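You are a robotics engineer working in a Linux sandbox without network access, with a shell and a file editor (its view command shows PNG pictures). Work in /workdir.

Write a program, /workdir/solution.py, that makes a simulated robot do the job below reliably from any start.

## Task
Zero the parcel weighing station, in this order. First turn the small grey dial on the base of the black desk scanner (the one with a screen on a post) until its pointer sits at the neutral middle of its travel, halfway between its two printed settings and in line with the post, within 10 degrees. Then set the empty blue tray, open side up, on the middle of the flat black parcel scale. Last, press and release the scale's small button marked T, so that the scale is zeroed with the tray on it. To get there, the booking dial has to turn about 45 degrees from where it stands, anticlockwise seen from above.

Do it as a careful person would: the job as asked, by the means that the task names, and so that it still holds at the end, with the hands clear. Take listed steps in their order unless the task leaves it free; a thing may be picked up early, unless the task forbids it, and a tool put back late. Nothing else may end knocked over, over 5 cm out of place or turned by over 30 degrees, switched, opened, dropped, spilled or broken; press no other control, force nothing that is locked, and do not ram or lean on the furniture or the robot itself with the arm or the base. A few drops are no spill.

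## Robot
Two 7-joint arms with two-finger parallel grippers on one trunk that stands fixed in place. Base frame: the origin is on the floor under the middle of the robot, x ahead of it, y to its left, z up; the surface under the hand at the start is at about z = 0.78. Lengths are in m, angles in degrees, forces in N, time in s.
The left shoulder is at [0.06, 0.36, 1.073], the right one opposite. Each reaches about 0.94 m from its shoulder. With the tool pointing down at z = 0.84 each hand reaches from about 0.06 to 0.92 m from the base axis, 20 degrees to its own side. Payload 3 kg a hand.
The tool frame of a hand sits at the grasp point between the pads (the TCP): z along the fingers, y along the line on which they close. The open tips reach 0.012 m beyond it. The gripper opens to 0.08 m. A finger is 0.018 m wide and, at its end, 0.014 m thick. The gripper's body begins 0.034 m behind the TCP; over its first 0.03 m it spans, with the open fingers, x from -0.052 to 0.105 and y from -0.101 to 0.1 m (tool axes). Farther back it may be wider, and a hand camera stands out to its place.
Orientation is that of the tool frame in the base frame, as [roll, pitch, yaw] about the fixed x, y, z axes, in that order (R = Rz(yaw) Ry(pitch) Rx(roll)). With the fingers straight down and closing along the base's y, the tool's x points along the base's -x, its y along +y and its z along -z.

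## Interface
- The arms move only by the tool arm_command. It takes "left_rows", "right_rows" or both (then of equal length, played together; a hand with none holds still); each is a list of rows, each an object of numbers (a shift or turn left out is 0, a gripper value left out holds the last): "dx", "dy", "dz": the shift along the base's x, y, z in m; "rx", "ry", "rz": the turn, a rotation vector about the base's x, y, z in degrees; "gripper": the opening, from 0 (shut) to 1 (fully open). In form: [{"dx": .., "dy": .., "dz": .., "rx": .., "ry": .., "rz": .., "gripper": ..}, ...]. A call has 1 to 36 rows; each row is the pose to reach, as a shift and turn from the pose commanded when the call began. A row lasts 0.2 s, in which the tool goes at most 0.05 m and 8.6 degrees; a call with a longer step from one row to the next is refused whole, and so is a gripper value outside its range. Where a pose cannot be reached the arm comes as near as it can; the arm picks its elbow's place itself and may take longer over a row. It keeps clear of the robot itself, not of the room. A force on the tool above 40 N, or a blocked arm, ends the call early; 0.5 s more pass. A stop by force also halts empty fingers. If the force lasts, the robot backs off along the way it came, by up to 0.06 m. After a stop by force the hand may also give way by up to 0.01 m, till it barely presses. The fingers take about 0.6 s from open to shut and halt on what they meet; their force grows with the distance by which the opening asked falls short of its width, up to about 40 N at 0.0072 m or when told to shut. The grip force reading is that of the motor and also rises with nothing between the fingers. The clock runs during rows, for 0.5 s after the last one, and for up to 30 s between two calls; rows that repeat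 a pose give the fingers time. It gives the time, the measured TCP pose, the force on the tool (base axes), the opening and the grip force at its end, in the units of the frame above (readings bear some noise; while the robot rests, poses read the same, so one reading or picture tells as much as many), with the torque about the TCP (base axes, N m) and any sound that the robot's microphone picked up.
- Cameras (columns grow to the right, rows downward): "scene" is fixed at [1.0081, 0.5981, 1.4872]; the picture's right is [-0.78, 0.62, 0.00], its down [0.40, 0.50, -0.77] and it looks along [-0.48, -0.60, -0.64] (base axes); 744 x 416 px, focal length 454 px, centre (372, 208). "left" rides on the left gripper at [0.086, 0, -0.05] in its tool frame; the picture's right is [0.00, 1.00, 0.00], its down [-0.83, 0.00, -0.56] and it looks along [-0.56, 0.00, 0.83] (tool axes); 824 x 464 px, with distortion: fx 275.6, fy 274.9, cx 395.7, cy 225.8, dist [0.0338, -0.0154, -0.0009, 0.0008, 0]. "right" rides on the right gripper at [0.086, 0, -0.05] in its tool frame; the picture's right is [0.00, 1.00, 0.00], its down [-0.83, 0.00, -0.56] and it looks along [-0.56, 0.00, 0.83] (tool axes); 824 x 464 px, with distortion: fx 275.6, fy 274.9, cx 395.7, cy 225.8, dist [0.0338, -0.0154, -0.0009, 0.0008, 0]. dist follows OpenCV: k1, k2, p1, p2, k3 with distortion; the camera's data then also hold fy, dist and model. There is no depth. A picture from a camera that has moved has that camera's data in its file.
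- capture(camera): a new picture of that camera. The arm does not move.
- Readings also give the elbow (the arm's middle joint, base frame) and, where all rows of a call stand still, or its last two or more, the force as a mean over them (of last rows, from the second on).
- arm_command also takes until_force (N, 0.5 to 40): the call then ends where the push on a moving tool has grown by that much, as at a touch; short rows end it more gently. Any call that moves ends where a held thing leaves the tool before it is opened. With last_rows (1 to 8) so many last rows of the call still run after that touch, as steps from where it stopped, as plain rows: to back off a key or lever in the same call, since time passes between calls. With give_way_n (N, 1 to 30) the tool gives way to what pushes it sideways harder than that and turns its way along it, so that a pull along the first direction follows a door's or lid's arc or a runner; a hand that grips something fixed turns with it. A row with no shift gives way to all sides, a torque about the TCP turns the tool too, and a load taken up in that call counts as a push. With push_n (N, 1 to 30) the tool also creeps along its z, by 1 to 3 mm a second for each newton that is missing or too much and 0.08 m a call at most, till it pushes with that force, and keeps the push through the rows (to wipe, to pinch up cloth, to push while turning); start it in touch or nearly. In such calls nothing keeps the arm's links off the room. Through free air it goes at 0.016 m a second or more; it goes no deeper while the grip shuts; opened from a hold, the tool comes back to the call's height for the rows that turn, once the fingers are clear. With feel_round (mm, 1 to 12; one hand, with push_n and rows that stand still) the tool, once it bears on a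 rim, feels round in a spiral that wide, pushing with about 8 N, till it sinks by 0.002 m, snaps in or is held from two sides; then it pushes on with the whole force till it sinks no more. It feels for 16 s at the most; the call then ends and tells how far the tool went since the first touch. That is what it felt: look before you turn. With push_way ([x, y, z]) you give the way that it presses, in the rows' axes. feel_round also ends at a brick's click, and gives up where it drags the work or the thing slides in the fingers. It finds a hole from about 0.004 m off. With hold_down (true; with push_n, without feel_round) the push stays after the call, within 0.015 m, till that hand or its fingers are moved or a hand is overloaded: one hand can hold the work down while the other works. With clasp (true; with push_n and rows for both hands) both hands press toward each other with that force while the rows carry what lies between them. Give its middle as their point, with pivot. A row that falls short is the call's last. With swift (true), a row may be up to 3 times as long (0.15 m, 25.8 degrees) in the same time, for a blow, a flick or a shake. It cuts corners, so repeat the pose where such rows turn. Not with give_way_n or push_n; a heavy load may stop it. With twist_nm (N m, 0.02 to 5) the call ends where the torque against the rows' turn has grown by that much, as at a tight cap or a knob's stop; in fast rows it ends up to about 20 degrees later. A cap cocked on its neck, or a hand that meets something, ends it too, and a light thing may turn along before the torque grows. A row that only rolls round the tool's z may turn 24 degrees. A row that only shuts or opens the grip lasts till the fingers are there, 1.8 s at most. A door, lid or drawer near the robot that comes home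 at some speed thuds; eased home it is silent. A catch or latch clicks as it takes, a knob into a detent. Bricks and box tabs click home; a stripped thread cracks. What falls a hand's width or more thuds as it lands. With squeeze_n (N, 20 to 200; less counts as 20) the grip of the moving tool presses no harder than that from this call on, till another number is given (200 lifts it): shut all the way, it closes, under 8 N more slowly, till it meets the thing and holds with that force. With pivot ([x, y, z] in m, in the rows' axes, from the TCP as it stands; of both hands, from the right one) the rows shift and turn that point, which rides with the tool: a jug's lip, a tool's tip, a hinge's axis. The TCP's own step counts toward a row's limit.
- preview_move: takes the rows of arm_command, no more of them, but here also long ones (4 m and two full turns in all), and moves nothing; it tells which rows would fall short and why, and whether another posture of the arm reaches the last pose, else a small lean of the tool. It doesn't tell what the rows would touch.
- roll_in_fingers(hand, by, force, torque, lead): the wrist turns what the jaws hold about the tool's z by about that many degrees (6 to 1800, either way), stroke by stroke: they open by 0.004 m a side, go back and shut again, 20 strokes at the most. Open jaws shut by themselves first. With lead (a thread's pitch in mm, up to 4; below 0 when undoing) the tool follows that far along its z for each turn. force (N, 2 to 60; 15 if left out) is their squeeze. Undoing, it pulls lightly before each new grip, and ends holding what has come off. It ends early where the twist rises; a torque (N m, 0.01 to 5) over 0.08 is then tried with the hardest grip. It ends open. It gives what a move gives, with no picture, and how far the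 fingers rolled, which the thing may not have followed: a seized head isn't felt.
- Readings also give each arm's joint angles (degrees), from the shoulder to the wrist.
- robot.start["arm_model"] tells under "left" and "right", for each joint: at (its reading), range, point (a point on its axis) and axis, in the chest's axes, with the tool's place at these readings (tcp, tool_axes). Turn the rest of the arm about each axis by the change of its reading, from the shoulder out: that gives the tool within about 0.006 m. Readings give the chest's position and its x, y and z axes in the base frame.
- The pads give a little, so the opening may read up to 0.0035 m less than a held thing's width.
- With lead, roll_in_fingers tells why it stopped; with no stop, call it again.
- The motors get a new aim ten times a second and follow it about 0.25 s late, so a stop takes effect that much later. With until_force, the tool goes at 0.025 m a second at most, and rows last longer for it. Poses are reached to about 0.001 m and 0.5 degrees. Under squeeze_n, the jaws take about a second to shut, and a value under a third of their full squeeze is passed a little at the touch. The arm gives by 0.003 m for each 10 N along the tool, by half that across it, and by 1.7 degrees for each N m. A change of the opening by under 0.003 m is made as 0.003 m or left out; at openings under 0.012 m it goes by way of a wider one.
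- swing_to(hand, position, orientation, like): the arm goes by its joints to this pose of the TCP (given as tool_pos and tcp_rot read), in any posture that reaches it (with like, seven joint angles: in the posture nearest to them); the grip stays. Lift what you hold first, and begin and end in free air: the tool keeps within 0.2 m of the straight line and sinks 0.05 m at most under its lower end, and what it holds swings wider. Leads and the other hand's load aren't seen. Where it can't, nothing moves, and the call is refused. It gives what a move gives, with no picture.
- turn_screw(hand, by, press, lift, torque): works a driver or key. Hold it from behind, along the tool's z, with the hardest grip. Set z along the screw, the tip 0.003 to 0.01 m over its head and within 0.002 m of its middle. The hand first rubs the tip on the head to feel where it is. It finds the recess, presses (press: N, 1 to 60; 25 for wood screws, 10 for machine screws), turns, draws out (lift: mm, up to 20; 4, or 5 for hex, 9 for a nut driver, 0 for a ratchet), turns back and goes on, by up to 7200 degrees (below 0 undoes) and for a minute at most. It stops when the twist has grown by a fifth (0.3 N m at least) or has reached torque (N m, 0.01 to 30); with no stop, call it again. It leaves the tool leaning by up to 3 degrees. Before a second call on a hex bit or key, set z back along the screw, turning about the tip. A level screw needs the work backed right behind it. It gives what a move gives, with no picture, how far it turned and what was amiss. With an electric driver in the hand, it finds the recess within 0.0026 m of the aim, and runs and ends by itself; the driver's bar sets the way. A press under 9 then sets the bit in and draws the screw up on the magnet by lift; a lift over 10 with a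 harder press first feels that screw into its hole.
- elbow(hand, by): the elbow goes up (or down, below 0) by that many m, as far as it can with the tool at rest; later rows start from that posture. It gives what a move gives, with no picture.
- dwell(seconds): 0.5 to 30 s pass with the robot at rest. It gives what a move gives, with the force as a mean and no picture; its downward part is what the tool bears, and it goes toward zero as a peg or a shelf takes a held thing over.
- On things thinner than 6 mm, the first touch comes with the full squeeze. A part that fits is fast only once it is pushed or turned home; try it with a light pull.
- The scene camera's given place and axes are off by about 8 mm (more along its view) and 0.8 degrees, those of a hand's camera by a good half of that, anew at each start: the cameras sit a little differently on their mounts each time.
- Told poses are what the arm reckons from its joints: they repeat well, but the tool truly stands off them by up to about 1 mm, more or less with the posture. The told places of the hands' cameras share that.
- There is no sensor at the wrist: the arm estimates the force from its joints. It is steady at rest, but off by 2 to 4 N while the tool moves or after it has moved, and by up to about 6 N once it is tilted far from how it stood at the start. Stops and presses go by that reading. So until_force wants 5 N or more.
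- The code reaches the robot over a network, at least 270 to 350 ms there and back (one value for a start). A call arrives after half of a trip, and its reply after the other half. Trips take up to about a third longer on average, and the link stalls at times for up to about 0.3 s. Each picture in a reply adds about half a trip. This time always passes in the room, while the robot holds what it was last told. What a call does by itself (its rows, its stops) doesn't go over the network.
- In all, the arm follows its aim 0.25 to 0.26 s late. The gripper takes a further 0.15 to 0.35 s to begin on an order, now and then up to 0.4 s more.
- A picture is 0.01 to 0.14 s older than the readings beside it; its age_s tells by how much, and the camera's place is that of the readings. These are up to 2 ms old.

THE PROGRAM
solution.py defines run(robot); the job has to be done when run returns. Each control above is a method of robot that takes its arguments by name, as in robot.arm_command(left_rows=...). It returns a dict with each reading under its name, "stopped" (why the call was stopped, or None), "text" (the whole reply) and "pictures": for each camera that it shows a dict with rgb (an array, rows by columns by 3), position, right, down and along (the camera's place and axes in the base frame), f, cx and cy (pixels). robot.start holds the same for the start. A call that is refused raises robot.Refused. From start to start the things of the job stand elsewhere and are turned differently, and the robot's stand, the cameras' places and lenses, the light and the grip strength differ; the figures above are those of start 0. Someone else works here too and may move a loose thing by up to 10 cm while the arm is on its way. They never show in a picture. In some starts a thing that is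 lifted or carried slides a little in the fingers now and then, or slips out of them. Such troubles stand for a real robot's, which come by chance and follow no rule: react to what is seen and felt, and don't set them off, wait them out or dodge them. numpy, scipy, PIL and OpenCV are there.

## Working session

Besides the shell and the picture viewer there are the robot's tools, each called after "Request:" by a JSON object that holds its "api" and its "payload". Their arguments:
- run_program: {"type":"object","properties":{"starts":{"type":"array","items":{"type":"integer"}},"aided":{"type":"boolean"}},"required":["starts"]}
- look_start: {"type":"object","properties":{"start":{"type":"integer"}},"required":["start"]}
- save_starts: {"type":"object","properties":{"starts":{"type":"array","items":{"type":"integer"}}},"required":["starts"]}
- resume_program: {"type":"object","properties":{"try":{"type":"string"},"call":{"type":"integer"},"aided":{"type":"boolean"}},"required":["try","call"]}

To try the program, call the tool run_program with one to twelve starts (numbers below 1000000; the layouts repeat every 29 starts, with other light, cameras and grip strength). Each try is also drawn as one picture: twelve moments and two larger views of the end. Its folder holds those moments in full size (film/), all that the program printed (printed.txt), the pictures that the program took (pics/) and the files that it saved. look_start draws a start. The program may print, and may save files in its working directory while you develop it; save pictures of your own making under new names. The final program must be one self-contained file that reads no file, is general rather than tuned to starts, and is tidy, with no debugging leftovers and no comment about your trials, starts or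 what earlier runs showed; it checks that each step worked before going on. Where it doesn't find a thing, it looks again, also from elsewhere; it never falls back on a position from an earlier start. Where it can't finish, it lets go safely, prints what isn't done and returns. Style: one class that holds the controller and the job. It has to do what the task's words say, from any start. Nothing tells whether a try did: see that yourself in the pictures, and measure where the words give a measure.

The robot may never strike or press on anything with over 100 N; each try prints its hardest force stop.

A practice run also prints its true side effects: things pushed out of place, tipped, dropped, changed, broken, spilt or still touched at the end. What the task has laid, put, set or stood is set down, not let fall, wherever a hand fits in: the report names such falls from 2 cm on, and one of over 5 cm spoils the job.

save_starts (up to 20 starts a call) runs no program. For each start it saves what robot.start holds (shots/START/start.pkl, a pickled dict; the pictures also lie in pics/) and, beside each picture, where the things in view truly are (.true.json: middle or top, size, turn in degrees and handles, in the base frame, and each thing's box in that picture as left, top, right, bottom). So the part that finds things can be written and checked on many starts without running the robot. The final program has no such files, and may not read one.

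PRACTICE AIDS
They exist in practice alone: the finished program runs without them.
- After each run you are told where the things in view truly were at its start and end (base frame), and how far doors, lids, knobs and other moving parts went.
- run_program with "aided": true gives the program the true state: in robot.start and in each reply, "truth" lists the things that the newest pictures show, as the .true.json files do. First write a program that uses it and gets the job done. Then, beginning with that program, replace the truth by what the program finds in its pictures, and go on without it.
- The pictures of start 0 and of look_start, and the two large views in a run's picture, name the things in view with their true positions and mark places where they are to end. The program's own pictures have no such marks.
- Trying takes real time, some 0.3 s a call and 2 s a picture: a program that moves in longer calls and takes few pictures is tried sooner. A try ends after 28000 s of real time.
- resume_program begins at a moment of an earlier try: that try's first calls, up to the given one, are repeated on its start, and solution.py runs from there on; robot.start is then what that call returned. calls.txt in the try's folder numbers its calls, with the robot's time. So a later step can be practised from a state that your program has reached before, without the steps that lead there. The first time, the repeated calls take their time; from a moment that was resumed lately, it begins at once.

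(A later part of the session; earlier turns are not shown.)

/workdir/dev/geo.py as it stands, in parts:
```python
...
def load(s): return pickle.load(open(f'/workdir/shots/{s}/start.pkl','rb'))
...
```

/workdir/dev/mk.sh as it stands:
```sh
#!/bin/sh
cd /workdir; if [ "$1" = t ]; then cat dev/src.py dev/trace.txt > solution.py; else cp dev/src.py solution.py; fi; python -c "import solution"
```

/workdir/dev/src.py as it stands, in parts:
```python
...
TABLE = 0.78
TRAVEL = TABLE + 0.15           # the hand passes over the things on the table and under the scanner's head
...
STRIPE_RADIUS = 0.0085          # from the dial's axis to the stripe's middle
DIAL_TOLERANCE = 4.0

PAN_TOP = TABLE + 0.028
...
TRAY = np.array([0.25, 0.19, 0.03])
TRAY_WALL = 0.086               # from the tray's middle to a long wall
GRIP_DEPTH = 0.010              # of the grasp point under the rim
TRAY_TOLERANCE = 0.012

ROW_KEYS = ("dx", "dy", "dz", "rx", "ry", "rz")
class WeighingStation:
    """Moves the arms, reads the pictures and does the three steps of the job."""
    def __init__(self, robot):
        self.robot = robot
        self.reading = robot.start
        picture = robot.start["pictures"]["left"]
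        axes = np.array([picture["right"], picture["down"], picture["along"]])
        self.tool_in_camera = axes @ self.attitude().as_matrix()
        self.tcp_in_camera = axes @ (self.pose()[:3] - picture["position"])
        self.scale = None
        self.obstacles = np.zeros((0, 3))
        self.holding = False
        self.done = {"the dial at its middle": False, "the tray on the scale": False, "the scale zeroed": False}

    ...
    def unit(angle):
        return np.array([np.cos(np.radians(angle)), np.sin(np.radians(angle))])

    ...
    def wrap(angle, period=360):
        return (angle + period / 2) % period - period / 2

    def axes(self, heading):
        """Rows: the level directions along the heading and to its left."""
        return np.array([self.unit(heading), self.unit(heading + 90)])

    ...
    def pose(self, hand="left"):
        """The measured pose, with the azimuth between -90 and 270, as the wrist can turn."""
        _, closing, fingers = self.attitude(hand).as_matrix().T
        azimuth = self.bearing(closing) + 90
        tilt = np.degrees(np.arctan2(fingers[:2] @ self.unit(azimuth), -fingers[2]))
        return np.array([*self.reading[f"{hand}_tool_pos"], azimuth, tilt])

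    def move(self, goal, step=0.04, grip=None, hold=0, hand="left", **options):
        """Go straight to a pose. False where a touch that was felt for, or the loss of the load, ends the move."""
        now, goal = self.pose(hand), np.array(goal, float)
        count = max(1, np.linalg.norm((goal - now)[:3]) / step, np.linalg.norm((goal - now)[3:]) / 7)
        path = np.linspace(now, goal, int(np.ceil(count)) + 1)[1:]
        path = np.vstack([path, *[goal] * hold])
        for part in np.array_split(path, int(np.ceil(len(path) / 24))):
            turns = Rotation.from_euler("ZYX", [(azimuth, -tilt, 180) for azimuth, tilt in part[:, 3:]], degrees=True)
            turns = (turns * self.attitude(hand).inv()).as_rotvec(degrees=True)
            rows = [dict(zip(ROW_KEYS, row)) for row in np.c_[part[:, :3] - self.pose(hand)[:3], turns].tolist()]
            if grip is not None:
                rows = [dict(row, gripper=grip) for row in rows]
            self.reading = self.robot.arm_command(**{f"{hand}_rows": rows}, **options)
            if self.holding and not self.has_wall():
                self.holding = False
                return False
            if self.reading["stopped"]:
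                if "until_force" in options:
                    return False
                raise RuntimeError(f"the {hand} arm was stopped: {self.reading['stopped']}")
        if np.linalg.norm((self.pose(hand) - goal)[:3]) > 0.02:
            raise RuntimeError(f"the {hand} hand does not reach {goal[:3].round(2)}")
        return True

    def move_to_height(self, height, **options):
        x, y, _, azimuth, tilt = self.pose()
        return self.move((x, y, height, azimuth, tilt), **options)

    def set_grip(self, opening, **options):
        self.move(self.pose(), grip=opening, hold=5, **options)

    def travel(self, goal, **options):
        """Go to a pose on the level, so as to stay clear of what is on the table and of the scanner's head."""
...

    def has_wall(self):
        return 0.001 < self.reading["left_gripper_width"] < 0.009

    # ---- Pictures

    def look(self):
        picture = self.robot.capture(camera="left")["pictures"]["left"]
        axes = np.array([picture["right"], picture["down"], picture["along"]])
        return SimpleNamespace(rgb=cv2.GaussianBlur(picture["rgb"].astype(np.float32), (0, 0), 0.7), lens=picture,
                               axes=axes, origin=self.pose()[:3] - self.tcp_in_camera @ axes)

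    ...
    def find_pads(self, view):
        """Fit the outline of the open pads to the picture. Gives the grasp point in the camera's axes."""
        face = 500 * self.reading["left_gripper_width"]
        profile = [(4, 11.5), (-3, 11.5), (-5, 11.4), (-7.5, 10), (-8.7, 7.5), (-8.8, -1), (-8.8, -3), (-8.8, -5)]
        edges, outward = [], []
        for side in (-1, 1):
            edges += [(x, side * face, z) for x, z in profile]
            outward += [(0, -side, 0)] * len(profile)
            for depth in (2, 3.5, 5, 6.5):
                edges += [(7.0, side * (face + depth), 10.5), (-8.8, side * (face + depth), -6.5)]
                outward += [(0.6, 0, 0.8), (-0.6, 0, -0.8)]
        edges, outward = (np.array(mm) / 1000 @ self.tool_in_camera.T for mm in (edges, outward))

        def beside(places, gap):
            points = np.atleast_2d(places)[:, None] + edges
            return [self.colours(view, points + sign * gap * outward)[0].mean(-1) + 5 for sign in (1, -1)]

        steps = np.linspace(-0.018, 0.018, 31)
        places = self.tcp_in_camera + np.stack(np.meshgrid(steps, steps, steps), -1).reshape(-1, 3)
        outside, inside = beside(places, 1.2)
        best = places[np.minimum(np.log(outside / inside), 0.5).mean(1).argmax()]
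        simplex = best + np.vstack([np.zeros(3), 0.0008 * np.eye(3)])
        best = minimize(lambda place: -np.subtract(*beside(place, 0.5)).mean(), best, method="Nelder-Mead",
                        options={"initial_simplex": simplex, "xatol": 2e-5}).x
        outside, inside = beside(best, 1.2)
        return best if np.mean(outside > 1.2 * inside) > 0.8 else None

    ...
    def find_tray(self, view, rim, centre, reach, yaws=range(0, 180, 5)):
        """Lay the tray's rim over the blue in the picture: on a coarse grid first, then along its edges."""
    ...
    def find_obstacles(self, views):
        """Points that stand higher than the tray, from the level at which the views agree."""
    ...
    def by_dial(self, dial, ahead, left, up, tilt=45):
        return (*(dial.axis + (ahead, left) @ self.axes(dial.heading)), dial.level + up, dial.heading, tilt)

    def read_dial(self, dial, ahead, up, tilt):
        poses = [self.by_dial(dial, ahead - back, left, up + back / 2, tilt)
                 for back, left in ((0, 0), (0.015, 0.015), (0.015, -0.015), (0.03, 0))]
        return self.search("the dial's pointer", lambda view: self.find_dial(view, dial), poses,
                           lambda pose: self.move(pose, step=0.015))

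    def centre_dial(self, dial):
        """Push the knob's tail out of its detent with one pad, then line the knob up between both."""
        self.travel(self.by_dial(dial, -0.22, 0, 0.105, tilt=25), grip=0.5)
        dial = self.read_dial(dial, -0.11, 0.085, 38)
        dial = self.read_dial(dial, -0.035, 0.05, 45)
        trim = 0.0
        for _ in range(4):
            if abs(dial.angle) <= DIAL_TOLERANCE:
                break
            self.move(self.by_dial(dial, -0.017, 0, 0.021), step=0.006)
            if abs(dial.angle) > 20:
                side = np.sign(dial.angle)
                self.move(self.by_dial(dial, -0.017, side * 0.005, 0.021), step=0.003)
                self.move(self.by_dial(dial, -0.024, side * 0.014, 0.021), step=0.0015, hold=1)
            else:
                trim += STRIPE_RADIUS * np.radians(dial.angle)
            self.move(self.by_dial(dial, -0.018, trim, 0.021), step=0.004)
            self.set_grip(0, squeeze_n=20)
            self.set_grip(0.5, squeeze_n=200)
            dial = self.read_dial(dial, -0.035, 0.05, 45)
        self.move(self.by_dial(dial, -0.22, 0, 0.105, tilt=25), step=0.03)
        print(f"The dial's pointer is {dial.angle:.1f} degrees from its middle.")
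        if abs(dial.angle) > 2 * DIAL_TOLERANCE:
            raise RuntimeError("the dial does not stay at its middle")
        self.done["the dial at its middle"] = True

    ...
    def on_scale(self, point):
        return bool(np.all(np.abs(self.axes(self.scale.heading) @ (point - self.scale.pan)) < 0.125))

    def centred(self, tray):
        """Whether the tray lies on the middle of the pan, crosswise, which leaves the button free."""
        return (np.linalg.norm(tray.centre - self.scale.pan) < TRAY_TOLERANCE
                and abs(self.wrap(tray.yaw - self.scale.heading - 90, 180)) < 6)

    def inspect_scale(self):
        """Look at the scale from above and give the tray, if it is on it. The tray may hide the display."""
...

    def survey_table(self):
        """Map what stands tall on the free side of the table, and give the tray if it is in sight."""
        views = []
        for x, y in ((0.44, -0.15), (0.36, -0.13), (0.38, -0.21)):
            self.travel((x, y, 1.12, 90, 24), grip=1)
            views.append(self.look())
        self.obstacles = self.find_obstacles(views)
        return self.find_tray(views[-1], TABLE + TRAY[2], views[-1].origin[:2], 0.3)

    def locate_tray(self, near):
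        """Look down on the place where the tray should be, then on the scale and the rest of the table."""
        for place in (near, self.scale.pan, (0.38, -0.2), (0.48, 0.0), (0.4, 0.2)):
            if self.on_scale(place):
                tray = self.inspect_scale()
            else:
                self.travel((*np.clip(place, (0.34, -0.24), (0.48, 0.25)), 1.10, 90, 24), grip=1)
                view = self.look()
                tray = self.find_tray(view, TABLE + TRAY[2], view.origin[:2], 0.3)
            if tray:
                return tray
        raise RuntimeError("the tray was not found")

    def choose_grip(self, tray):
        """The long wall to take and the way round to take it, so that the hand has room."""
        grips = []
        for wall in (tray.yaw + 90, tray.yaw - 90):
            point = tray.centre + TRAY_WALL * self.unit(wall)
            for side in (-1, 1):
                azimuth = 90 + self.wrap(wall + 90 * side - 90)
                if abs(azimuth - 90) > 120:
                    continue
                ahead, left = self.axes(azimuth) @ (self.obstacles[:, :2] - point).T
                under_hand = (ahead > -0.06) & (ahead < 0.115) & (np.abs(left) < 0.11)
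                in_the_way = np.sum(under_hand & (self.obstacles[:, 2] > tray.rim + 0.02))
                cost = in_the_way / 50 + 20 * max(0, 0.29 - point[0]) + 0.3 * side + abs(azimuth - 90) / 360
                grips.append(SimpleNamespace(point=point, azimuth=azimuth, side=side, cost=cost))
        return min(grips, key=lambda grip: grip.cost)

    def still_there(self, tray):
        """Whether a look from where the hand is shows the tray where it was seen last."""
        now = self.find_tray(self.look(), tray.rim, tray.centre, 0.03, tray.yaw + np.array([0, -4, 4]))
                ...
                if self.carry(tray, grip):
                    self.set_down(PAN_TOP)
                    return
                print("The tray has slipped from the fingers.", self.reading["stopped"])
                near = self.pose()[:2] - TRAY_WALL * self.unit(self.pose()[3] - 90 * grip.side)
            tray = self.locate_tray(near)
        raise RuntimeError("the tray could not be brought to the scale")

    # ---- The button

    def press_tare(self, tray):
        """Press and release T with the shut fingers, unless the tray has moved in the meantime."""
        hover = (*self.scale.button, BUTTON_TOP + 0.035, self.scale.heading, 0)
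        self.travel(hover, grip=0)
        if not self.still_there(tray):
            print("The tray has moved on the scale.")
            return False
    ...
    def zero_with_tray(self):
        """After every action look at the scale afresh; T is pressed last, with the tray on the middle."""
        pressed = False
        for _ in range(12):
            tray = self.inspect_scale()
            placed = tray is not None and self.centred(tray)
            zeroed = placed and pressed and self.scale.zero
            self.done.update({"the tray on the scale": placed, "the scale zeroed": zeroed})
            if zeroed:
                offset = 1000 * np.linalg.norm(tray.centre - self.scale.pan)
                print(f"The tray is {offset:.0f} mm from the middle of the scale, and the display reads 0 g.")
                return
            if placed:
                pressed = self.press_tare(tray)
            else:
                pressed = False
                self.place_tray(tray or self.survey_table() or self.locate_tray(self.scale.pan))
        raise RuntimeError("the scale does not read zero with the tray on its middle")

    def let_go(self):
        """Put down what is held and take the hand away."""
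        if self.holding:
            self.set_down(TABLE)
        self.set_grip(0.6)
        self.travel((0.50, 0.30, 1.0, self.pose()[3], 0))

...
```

Request:
{"api": "run_program", "payload": {"starts": [18,23], "aided": true}}

```text
start 18: the program ran to its end; ended at 49 s after 26 calls; force stops 0; side effects: none; picture: runs/010_start18/film.png
truly, at the start (base frame, m): booking dial middle [0.915, 0.18, 0.819], turned to 45.0 degrees (shut -45.0, open 45.0); weighing tray middle [0.289, -0.24, 0.795], turned -171.0 degrees; parcel scale pan top [0.688, 0.18, 0.808], turned -90.0 degrees; parcel scale tare button middle [0.555, 0.099, 0.809], slid to -0.0 (shut 0.0, open 0.002); ink pad middle [0.643, -0.16, 0.787], turned -90.0 degrees; rubber stamp middle [0.67, -0.03, 0.819], turned -90.0 degrees; ink pad lid middle [0.716, -0.16, 0.784], turned to 178.0 degrees (shut 0.0, open 178.0); print key middle [0.848, -0.1, 0.858], slid to -0.0 (shut 0.0, open 0.003); delivery card middle [0.53, -0.06, 0.78], turned -90.0 degrees; printer lid latch middle [0.883, -0.105, 0.864], slid to -0.0 (shut 0.0, open 0.006); printer power switch middle [0.847, -0.02, 0.859], turned to -12.0 degrees (shut -12.0, open 12.0); scanner trigger middle [0.909, -0.25, 0.885], slid to -0.0 (shut 0.0, open 0.004); hand scanner middle [0.911, -0.25, 0.866], turned -90.0 degrees; mailing bag middle [0.565, 0.441, 0.793], turned -164.0 degrees; label printer middle [0.896, -0.06, 0.82], turned -90.0 degrees; stained parcel middle [0.34, 0.0, 0.832], turned -90.0 degrees
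truly, at the end (base frame, m): booking dial middle [0.915, 0.18, 0.819], turned to 45.0 degrees (shut -45.0, open 45.0); weighing tray middle [0.289, -0.24, 0.795], turned -171.0 degrees; parcel scale pan top [0.688, 0.18, 0.808], turned -90.0 degrees; parcel scale tare button middle [0.555, 0.099, 0.809], slid to -0.0 (shut 0.0, open 0.002); desk scanner middle [0.839, 0.18, 1.032], turned -90.0 degrees; clear key middle [0.925, 0.085, 0.813], slid to -0.0 (shut 0.0, open 0.003); scanner power switch middle [0.925, 0.275, 0.814], turned to -12.0 degrees (shut -12.0, open 12.0); printer power switch middle [0.847, -0.02, 0.859], turned to -12.0 degrees (shut -12.0, open 12.0); printer lid middle [0.951, -0.06, 0.868], turned to 0.0 degrees (shut 0.0, open 105.0); label roll middle [0.94, -0.06, 0.828], turned 0.0 degrees; label printer middle [0.896, -0.06, 0.82], turned -90.0 degrees; parcel scale middle [0.67, 0.18, 0.794], turned -90.0 degrees; mailing bag middle [0.829, 0.432, 0.796], turned -104.0 degrees; printer lid latch middle [0.883, -0.105, 0.864], slid to -0.0 (shut 0.0, open 0.006); print key middle [0.848, -0.1, 0.858], slid to -0.0 (shut 0.0, open 0.003); rubber stamp middle [0.67, -0.03, 0.819], turned -90.0 degrees
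truly, parts that move: booking dial turns from -45 (shut) to 45 (open) degrees: 45 at the start, 45 to 45 on the way, 45 at the end; parcel scale tare button slides from 0 (shut) to 2 (open) mm: -0 at the start, -0 to -0 on the way, -0 at the end; ink pad lid turns from 0 (shut) to 178 (open) degrees: 178 at the start, 178 to 178 on the way, 178 at the end; print key slides from 0 (shut) to 3 (open) mm: -0 at the start, -0 to -0 on the way, -0 at the end; printer lid latch slides from 0 (shut) to 6 (open) mm: -0 at the start, -0 to -0 on the way, -0 at the end; printer power switch turns from -12 (shut) to 12 (open) degrees: -12 at the start, -12 to -12 on the way, -12 at the end; scanner trigger slides from 0 (shut) to 4 (open) mm: -0 at the start, -0 to -0 on the way, -0 at the end; scanner power switch turns from -12 (shut) to 12 (open) degrees: -12 at the start, -12 to -12 on the way, -12 at the end
dial namespace(axis=array([0.9140444 , 0.17925641]), level=np.float64(0.8161332697299397), heading=np.float64(-0.1657156418948489), angle=np.float64(-45.28209814647971)) []
-0.017 False [ 0.8968  0.1794  0.8251 -0.2707 45.0001] [-1.2, 1.0, -3.3] [-0.24, -0.28, -0.11]
-0.024 False [ 0.8899  0.1759  0.8251  0.1    45.1   ] [-0.4, 0.4, -2.5] [-0.21, -0.06, -0.02]
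45 0.906 [ 0.906   0.1797  0.8662  0.0536 45.0016] [17.9, 62.2, -11.0, 68.9, -21.7, 6.2, -142.8]
50 0.906 [ 0.9062  0.1794  0.8666 -0.4583 49.8022] [21.1, 63.6, -16.9, 70.2, -22.0, -1.0, -137.9]
55 0.906 [ 0.9059  0.1788  0.8663 -0.2182 54.9001] [27.1, 66.7, -27.3, 70.8, -20.0, -7.5, -131.3]

start 23: the program ran to its end; ended at 52 s after 26 calls; force stops 0; side effects: none; picture: runs/010_start23/film.png
truly, at the start (base frame, m): booking dial middle [0.965, 0.23, 0.819], turned to 45.0 degrees (shut -45.0, open 45.0); weighing tray middle [0.382, -0.174, 0.795], turned 95.0 degrees; parcel scale pan top [0.738, 0.23, 0.808], turned -90.0 degrees; parcel scale tare button middle [0.605, 0.149, 0.809], slid to -0.0 (shut 0.0, open 0.002); stained parcel middle [0.39, 0.05, 0.832], turned -90.0 degrees; delivery card middle [0.58, -0.01, 0.78], turned -90.0 degrees; ink pad middle [0.693, -0.11, 0.787], turned -90.0 degrees; rubber stamp middle [0.72, 0.02, 0.819], turned -90.0 degrees; mailing bag middle [0.615, 0.491, 0.793], turned -164.0 degrees; parcel scale middle [0.72, 0.23, 0.794], turned -90.0 degrees; ink pad lid middle [0.766, -0.11, 0.784], turned to 178.0 degrees (shut 0.0, open 178.0)
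truly, at the end (base frame, m): booking dial middle [0.965, 0.23, 0.819], turned to 45.0 degrees (shut -45.0, open 45.0); weighing tray middle [0.382, -0.174, 0.795], turned 95.0 degrees; parcel scale pan top [0.738, 0.23, 0.808], turned -90.0 degrees; parcel scale tare button middle [0.605, 0.149, 0.809], slid to -0.0 (shut 0.0, open 0.002); desk scanner middle [0.889, 0.23, 1.032], turned -90.0 degrees; scanner power switch middle [0.975, 0.325, 0.814], turned to -12.0 degrees (shut -12.0, open 12.0); clear key middle [0.975, 0.135, 0.813], slid to -0.0 (shut 0.0, open 0.003); printer power switch middle [0.897, 0.03, 0.859], turned to -12.0 degrees (shut -12.0, open 12.0); printer lid middle [1.001, -0.01, 0.868], turned to 0.0 degrees (shut 0.0, open 105.0); label roll middle [0.99, -0.01, 0.828], turned 0.0 degrees; label printer middle [0.946, -0.01, 0.82], turned -90.0 degrees; parcel scale middle [0.72, 0.23, 0.794], turned -90.0 degrees; mailing bag middle [0.879, 0.482, 0.796], turned -104.0 degrees; printer lid latch middle [0.933, -0.055, 0.864], slid to -0.0 (shut 0.0, open 0.006); print key middle [0.898, -0.05, 0.858], slid to -0.0 (shut 0.0, open 0.003); rubber stamp middle [0.72, 0.02, 0.819], turned -90.0 degrees
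truly, parts that move: booking dial turns from -45 (shut) to 45 (open) degrees: 45 at the start, 45 to 45 on the way, 45 at the end; parcel scale tare button slides from 0 (shut) to 2 (open) mm: -0 at the start, -0 to -0 on the way, -0 at the end; ink pad lid turns from 0 (shut) to 178 (open) degrees: 178 at the start, 178 to 178 on the way, 178 at the end; printer power switch turns from -12 (shut) to 12 (open) degrees: -12 at the start, -12 to -12 on the way, -12 at the end; print key slides from 0 (shut) to 3 (open) mm: -0 at the start, -0 to -0 on the way, -0 at the end; clear key slides from 0 (shut) to 3 (open) mm: -0 at the start, -0 to -0 on the way, -0 at the end; scanner power switch turns from -12 (shut) to 12 (open) degrees: -12 at the start, -12 to -12 on the way, -12 at the end; printer lid latch slides from 0 (shut) to 6 (open) mm: -0 at the start, -0 to -0 on the way, -0 at the end
dial namespace(axis=array([0.96479805, 0.2318017 ]), level=np.float64(0.8171183278860762), heading=np.float64(0.2846513757295952), angle=np.float64(-45.48791092231852)) []
-0.017 False [ 0.9481  0.2315  0.826   0.4    45.1   ] [0.1, 1.5, 0.7] [-0.15, -0.05, -0.02]
-0.024 False [ 0.9417  0.2287  0.8261  0.389  44.7006] [-0.8, -0.2, -0.2] [0.04, -0.03, 0.29]
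45 0.9568 [ 0.9562  0.2319  0.8674  0.3706 44.9001] [9.3, 74.0, -3.3, 46.6, -14.9, 15.5, -157.2]
50 0.9568 [ 0.9578  0.2329  0.8666  0.3638 50.003 ] [10.4, 74.8, -6.9, 48.1, -15.9, 8.2, -153.1]
55 0.9568 [ 0.9574  0.2314  0.8679  0.364  55.1002] [13.2, 75.8, -13.9, 49.3, -16.5, 1.6, -146.8]
```

```bash
cd /workdir; cp dev/src.py dev/src_v1.py; python - <<'E'
s=open('dev/src.py').read()
def rep(a,b):
    global s
    assert s.count(a)==1,(s.count(a),a)
    s=s.replace(a,b)
def between(a,b,new):
    global s
    i=s.index(a); j=s.index(b,i)
    s=s[:i]+new+s[j:]

rep('''DIAL_TOLERANCE = 4.0
''','''KNOB_GRIP = 0.015               # the grasp point above that level, with the pads beside the knob
DIAL_TOLERANCE = 4.0
''')
rep('''TRAY_TOLERANCE = 0.012
''','''TRAY_TOLERANCE = 0.008          # from the middle of the pan; it widens with each correction
''')
rep('''        self.holding = False
        self.done =''','''        self.failed_grips = []
        self.placings = 0
        self.holding = False
        self.done =''')
rep('''        """Go straight to a pose. False where a touch that was felt for, or the loss of the load, ends the move."""''',
    '''        """Go straight to a pose. False where a touch that was felt for, or trouble with the load, ends the move."""''')
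rep('''            if self.holding and not self.has_wall():
                self.holding = False
                return False
            if self.reading["stopped"]:
                if "until_force" in options:
                    return False''','''            if self.holding and self.opening() < 0.001:
                self.holding = False
                return False
            if self.reading["stopped"]:
                if self.holding or "until_force" in options:
                    return False''')
rep('''    def has_wall(self):
        return 0.001 < self.reading["left_gripper_width"] < 0.009

''','')
rep('''    def move(self, goal, step''','''    def opening(self):
        return self.reading["left_gripper_width"]

    def move(self, goal, step''')
rep('''face = 500 * self.reading["left_gripper_width"]''','face = 500 * self.opening()')

between('    def centre_dial(self, dial):','        self.move(self.by_dial(dial, -0.22, 0, 0.105, tilt=25), step=0.03)','''    def turn_knob(self, dial, trim):
        """Push the knob's tail out of its detent with one pad, then line the knob up between both."""
        def go(ahead, left, step, force):
            return self.move(self.by_dial(dial, ahead, left, KNOB_GRIP), step=step, until_force=force)

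        side = np.sign(dial.angle)
        free = go(-0.015, 0, 0.005, 10)
        if free and abs(dial.angle) > 20:
            free = go(-0.015, side * 0.005, 0.003, 18) and go(-0.021, side * 0.014, 0.0015, 18)
        if free and go(-0.017, trim, 0.004, 12):
            self.set_grip(0, squeeze_n=20)
            self.set_grip(0.5, squeeze_n=200)
        else:
            print("The hand has met something at the dial.")
            self.move_to_height(dial.level + 0.04, step=0.008)

    def centre_dial(self, dial):
        self.travel(self.by_dial(dial, -0.22, 0, 0.105, tilt=25), grip=0.5)
        dial = self.read_dial(dial, -0.11, 0.085, 38)
        dial = self.read_dial(dial, -0.035, 0.05, 45)
        trim = 0.0
        for _ in range(6):
            if abs(dial.angle) <= DIAL_TOLERANCE:
                break
            if abs(dial.angle) <= 20:
                trim += STRIPE_RADIUS * np.radians(dial.angle)
            self.turn_knob(dial, trim)
            dial = self.read_dial(dial, -0.035, 0.05, 45)
''')

rep('''        return (np.linalg.norm(tray.centre - self.scale.pan) < TRAY_TOLERANCE
''','''        return (np.linalg.norm(tray.centre - self.scale.pan) < TRAY_TOLERANCE * np.clip(self.placings, 1, 4) ** 0.5
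''')

between('    def survey_table(self):','    # ---- The button','''    def survey_table(self):
        """Map what stands tall on the free side of the table."""
        views = []
        for x, y in ((0.44, -0.04), (0.36, -0.02), (0.38, -0.10)):
            self.travel((x, y, 1.12, 90, 24), grip=1)
            views.append(self.look())
        self.obstacles = self.find_obstacles(views)

    def locate_tray(self, *likely):
        """Look down on the place where the tray should be, then on the rest of the table and on the scale."""
        for place in (*likely, (0.38, -0.2), self.scale.pan, (0.48, 0.0), (0.4, 0.2)):
            if self.on_scale(place):
                tray = self.inspect_scale()
            else:
                self.travel((*np.clip(place, (0.34, -0.24), (0.48, 0.25)), 1.10, 90, 24), grip=1)
                view = self.look()
                tray = self.find_tray(view, TABLE + TRAY[2], view.origin[:2], 0.3)
                if tray and self.on_scale(tray.centre):
                    tray = self.inspect_scale() or tray
            if tray:
                return tray
        raise RuntimeError("the tray was not found")

    def choose_grip(self, tray):
        """The long wall to take and the way round to take it, so that the hand has room."""
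        tall = self.obstacles[self.obstacles[:, 2] > tray.rim + 0.02, :2]
        grips = []
        for wall in (tray.yaw + 90, tray.yaw - 90):
            point = tray.centre + TRAY_WALL * self.unit(wall)
            failures = sum(np.linalg.norm(point - failed) < 0.02 for failed in self.failed_grips)
            for side in (-1, 1):
                azimuth = 90 + self.wrap(wall + 90 * side - 90)
                if abs(azimuth - 90) > 120:
                    continue
                ahead, left = self.axes(azimuth) @ (tall - point).T
                gap = np.max([ahead - 0.105, -0.052 - ahead, np.abs(left) - 0.1], axis=0)
                crowding = min(np.sum(gap < 0.008) / 50, 3) + min(np.sum(gap < 0.05) / 200, 0.3)
                awkwardness = 20 * max(0, 0.29 - point[0]) + 0.3 * side + abs(azimuth - 90) / 360
                grips.append(SimpleNamespace(point=point, azimuth=azimuth, side=side,
                                             cost=crowding + awkwardness + 2 * failures))
        return min(grips, key=lambda grip: grip.cost)

    def still_there(self, tray):
        """Whether a look from where the hand is shows the tray where it was seen last."""
        now = self.find_tray(self.look(), tray.rim, tray.centre, 0.03, tray.yaw + np.array([0, -4, 4]))
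        return now is not None and np.linalg.norm(now.centre - tray.centre) < 0.012 and abs(now.yaw - tray.yaw) < 4

    def grasp(self, tray, grip, confirmed):
        """Take the wall between the pads. False where the tray has moved or the pads do not hold it."""
        def lower(height, step):
            return self.move((*grip.point, height, grip.azimuth, 0), step=step, until_force=10)

        self.travel((*grip.point, TRAVEL, grip.azimuth, 0), grip=0.6)
        free = lower(tray.rim + 0.035, 0.01)
        if free and not (confirmed or self.still_there(tray)):
            print("The tray has moved.")
            return False
        if not (free and lower(tray.rim - GRIP_DEPTH, 0.005)):
            self.move_to_height(self.pose()[2] + 0.006)
        self.set_grip(0)
        self.holding = 0.001 < self.opening() < 0.009
        if not self.holding:
            print("The pads have missed the tray's wall.")
            self.failed_grips.append(grip.point)
            self.set_grip(0.6)
        return self.holding

    def carry(self, tray, grip):
        """Bring the tray over the pan, along the front of the scale. False where it sags or is lost."""
        ahead, left = self.axes(self.scale.heading)
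        goal = self.scale.pan + grip.side * TRAY_WALL * ahead
        azimuth = self.scale.heading + 90
        if self.on_scale(tray.centre):
            height, route = self.pose()[2] + 0.04, [goal]
        else:
            lane = goal - 0.16 * ahead
            beside = (tray.centre - self.scale.pan) @ left
            height, route = TRAVEL, [lane + min(0, offset) * left for offset in (beside + 0.05, -0.05)] + [goal]
        wall = self.opening()
        return (self.move((*grip.point, self.pose()[2] + 0.025, grip.azimuth, 0), step=0.008)
                and self.move((*grip.point, height, grip.azimuth, 0), step=0.02)
                and self.opening() < wall + 0.002
                and all(self.move((*point, height, azimuth, 0), step=0.025) for point in route)
                and self.move((*goal, PAN_TOP + 0.06, azimuth, 0), step=0.015))

    def set_down(self, rim):
        """Lower the tray until its rim is at this level or something bears it, and only then let go."""
        for force in (6, 10):
            if self.holding and self.pose()[2] > rim - GRIP_DEPTH + 0.005:
                self.move_to_height(rim - GRIP_DEPTH - 0.004, step=0.004, until_force=force)
        self.holding = False
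        self.set_grip(0.5)
        self.move_to_height(self.pose()[2] + 0.05, step=0.015)

    def place_tray(self, tray):
        confirmed = False
        for _ in range(8):
            grip = self.choose_grip(tray)
            likely = tray.centre
            if self.grasp(tray, grip, confirmed):
                if self.carry(tray, grip):
                    self.set_down(PAN_TOP + TRAY[2])
                    self.placings += 1
                    return
                print("The tray has slipped in the fingers.")
                likely = self.pose()[:2] - TRAY_WALL * self.unit(self.pose()[3] - 90 * grip.side)
                if self.holding:
                    self.set_down(tray.rim)
            before, tray = tray, self.locate_tray(likely)
            confirmed = likely is before.centre and np.linalg.norm(tray.centre - before.centre) < 0.005
        raise RuntimeError("the tray could not be brought to the scale")

''')
rep('''                pressed = False
                self.place_tray(tray or self.survey_table() or self.locate_tray(self.scale.pan))''','''                pressed = False
                if tray is None:
                    self.survey_table()
                self.place_tray(tray or self.locate_tray())''')
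rep('self.set_down(TABLE)','self.set_down(TABLE + TRAY[2])')
open('dev/src.py','w').write(s)
E
cat >> dev/trace.txt <<'E'


_choose = WeighingStation.choose_grip
def _choose_grip(self, tray):
    grip = _choose(self, tray)
    print(f"Tray at {tray.centre.round(3)} {tray.yaw:.0f}, grip {grip.azimuth:.0f} {grip.side} {grip.cost:.2f} obst {len(self.obstacles)}")
    np.save("obst.npy", self.obstacles)
    return grip
WeighingStation.choose_grip = _choose_grip
E
sh dev/mk.sh t; python - <<'E'
import json,glob
for s in range(29):
    d={}
    for f in glob.glob(f'/workdir/shots/{s}/pics/*.true.json'):
        t=json.load(open(f))
        t=t if isinstance(t,list) else t.get('things',t)
        for o in t: d[o['name']]=o
    print(s,[ (d[n].get('centre'),d[n].get('yaw')) if n in d else None for n in ('booking dial','weighing tray')])
E
```

```text
0 [([0.915, 0.18, 0.819], None), ([0.372, -0.23, 0.795], -99.0)]
1 [([0.965, 0.18, 0.819], None), ([0.401, -0.248, 0.795], -100.0)]
2 [([0.965, 0.23, 0.819], None), ([0.365, -0.17, 0.795], -175.0)]
3 [([0.915, 0.23, 0.819], None), ([0.316, -0.133, 0.795], 164.0)]
4 [([0.915, 0.23, 0.819], None), ([0.287, -0.166, 0.795], -53.0)]
5 [([0.915, 0.18, 0.819], None), ([0.351, -0.216, 0.795], 11.0)]
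6 [([0.915, 0.18, 0.819], None), ([0.321, -0.264, 0.795], 4.0)]
7 [([0.915, 0.23, 0.819], None), ([0.39, -0.184, 0.795], 1.0)]
8 [([0.915, 0.23, 0.819], None), ([0.313, -0.172, 0.795], -162.0)]
9 [([0.915, 0.18, 0.819], None), ([0.329, -0.169, 0.795], 7.0)]
10 [([0.915, 0.13, 0.819], None), ([0.324, -0.278, 0.795], -140.0)]
11 [([0.915, 0.23, 0.819], None), ([0.38, -0.182, 0.795], 92.0)]
12 [([0.965, 0.18, 0.819], None), ([0.376, -0.234, 0.795], -123.0)]
13 [([0.965, 0.18, 0.819], None), ([0.357, -0.234, 0.795], 69.0)]
14 [([0.915, 0.18, 0.819], None), ([0.331, -0.214, 0.795], -100.0)]
15 [([0.915, 0.23, 0.819], None), ([0.395, -0.23, 0.795], -2.0)]
16 [([0.915, 0.23, 0.819], None), ([0.308, -0.186, 0.795], 150.0)]
17 [([0.915, 0.23, 0.819], None), ([0.297, -0.223, 0.795], -3.0)]
18 [([0.915, 0.18, 0.819], None), ([0.289, -0.24, 0.795], -171.0)]
19 [([0.915, 0.18, 0.819], None), ([0.37, -0.234, 0.795], 175.0)]
20 [([0.915, 0.18, 0.819], None), ([0.344, -0.225, 0.795], -87.0)]
21 [([0.965, 0.23, 0.819], None), ([0.335, -0.172, 0.795], -175.0)]
22 [([0.915, 0.18, 0.819], None), ([0.341, -0.23, 0.795], 169.0)]
23 [([0.965, 0.23, 0.819], None), ([0.382, -0.174, 0.795], 95.0)]
24 [([0.915, 0.18, 0.819], None), ([0.3, -0.234, 0.795], 113.0)]
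25 [([0.965, 0.18, 0.819], None), ([0.335, -0.194, 0.795], -164.0)]
26 [([0.915, 0.18, 0.819], None), ([0.29, -0.223, 0.795], -156.0)]
27 [([0.915, 0.18, 0.819], None), ([0.417, -0.267, 0.795], 169.0)]
28 [([0.915, 0.18, 0.819], None), ([0.279, -0.199, 0.795], 90.0)]
```

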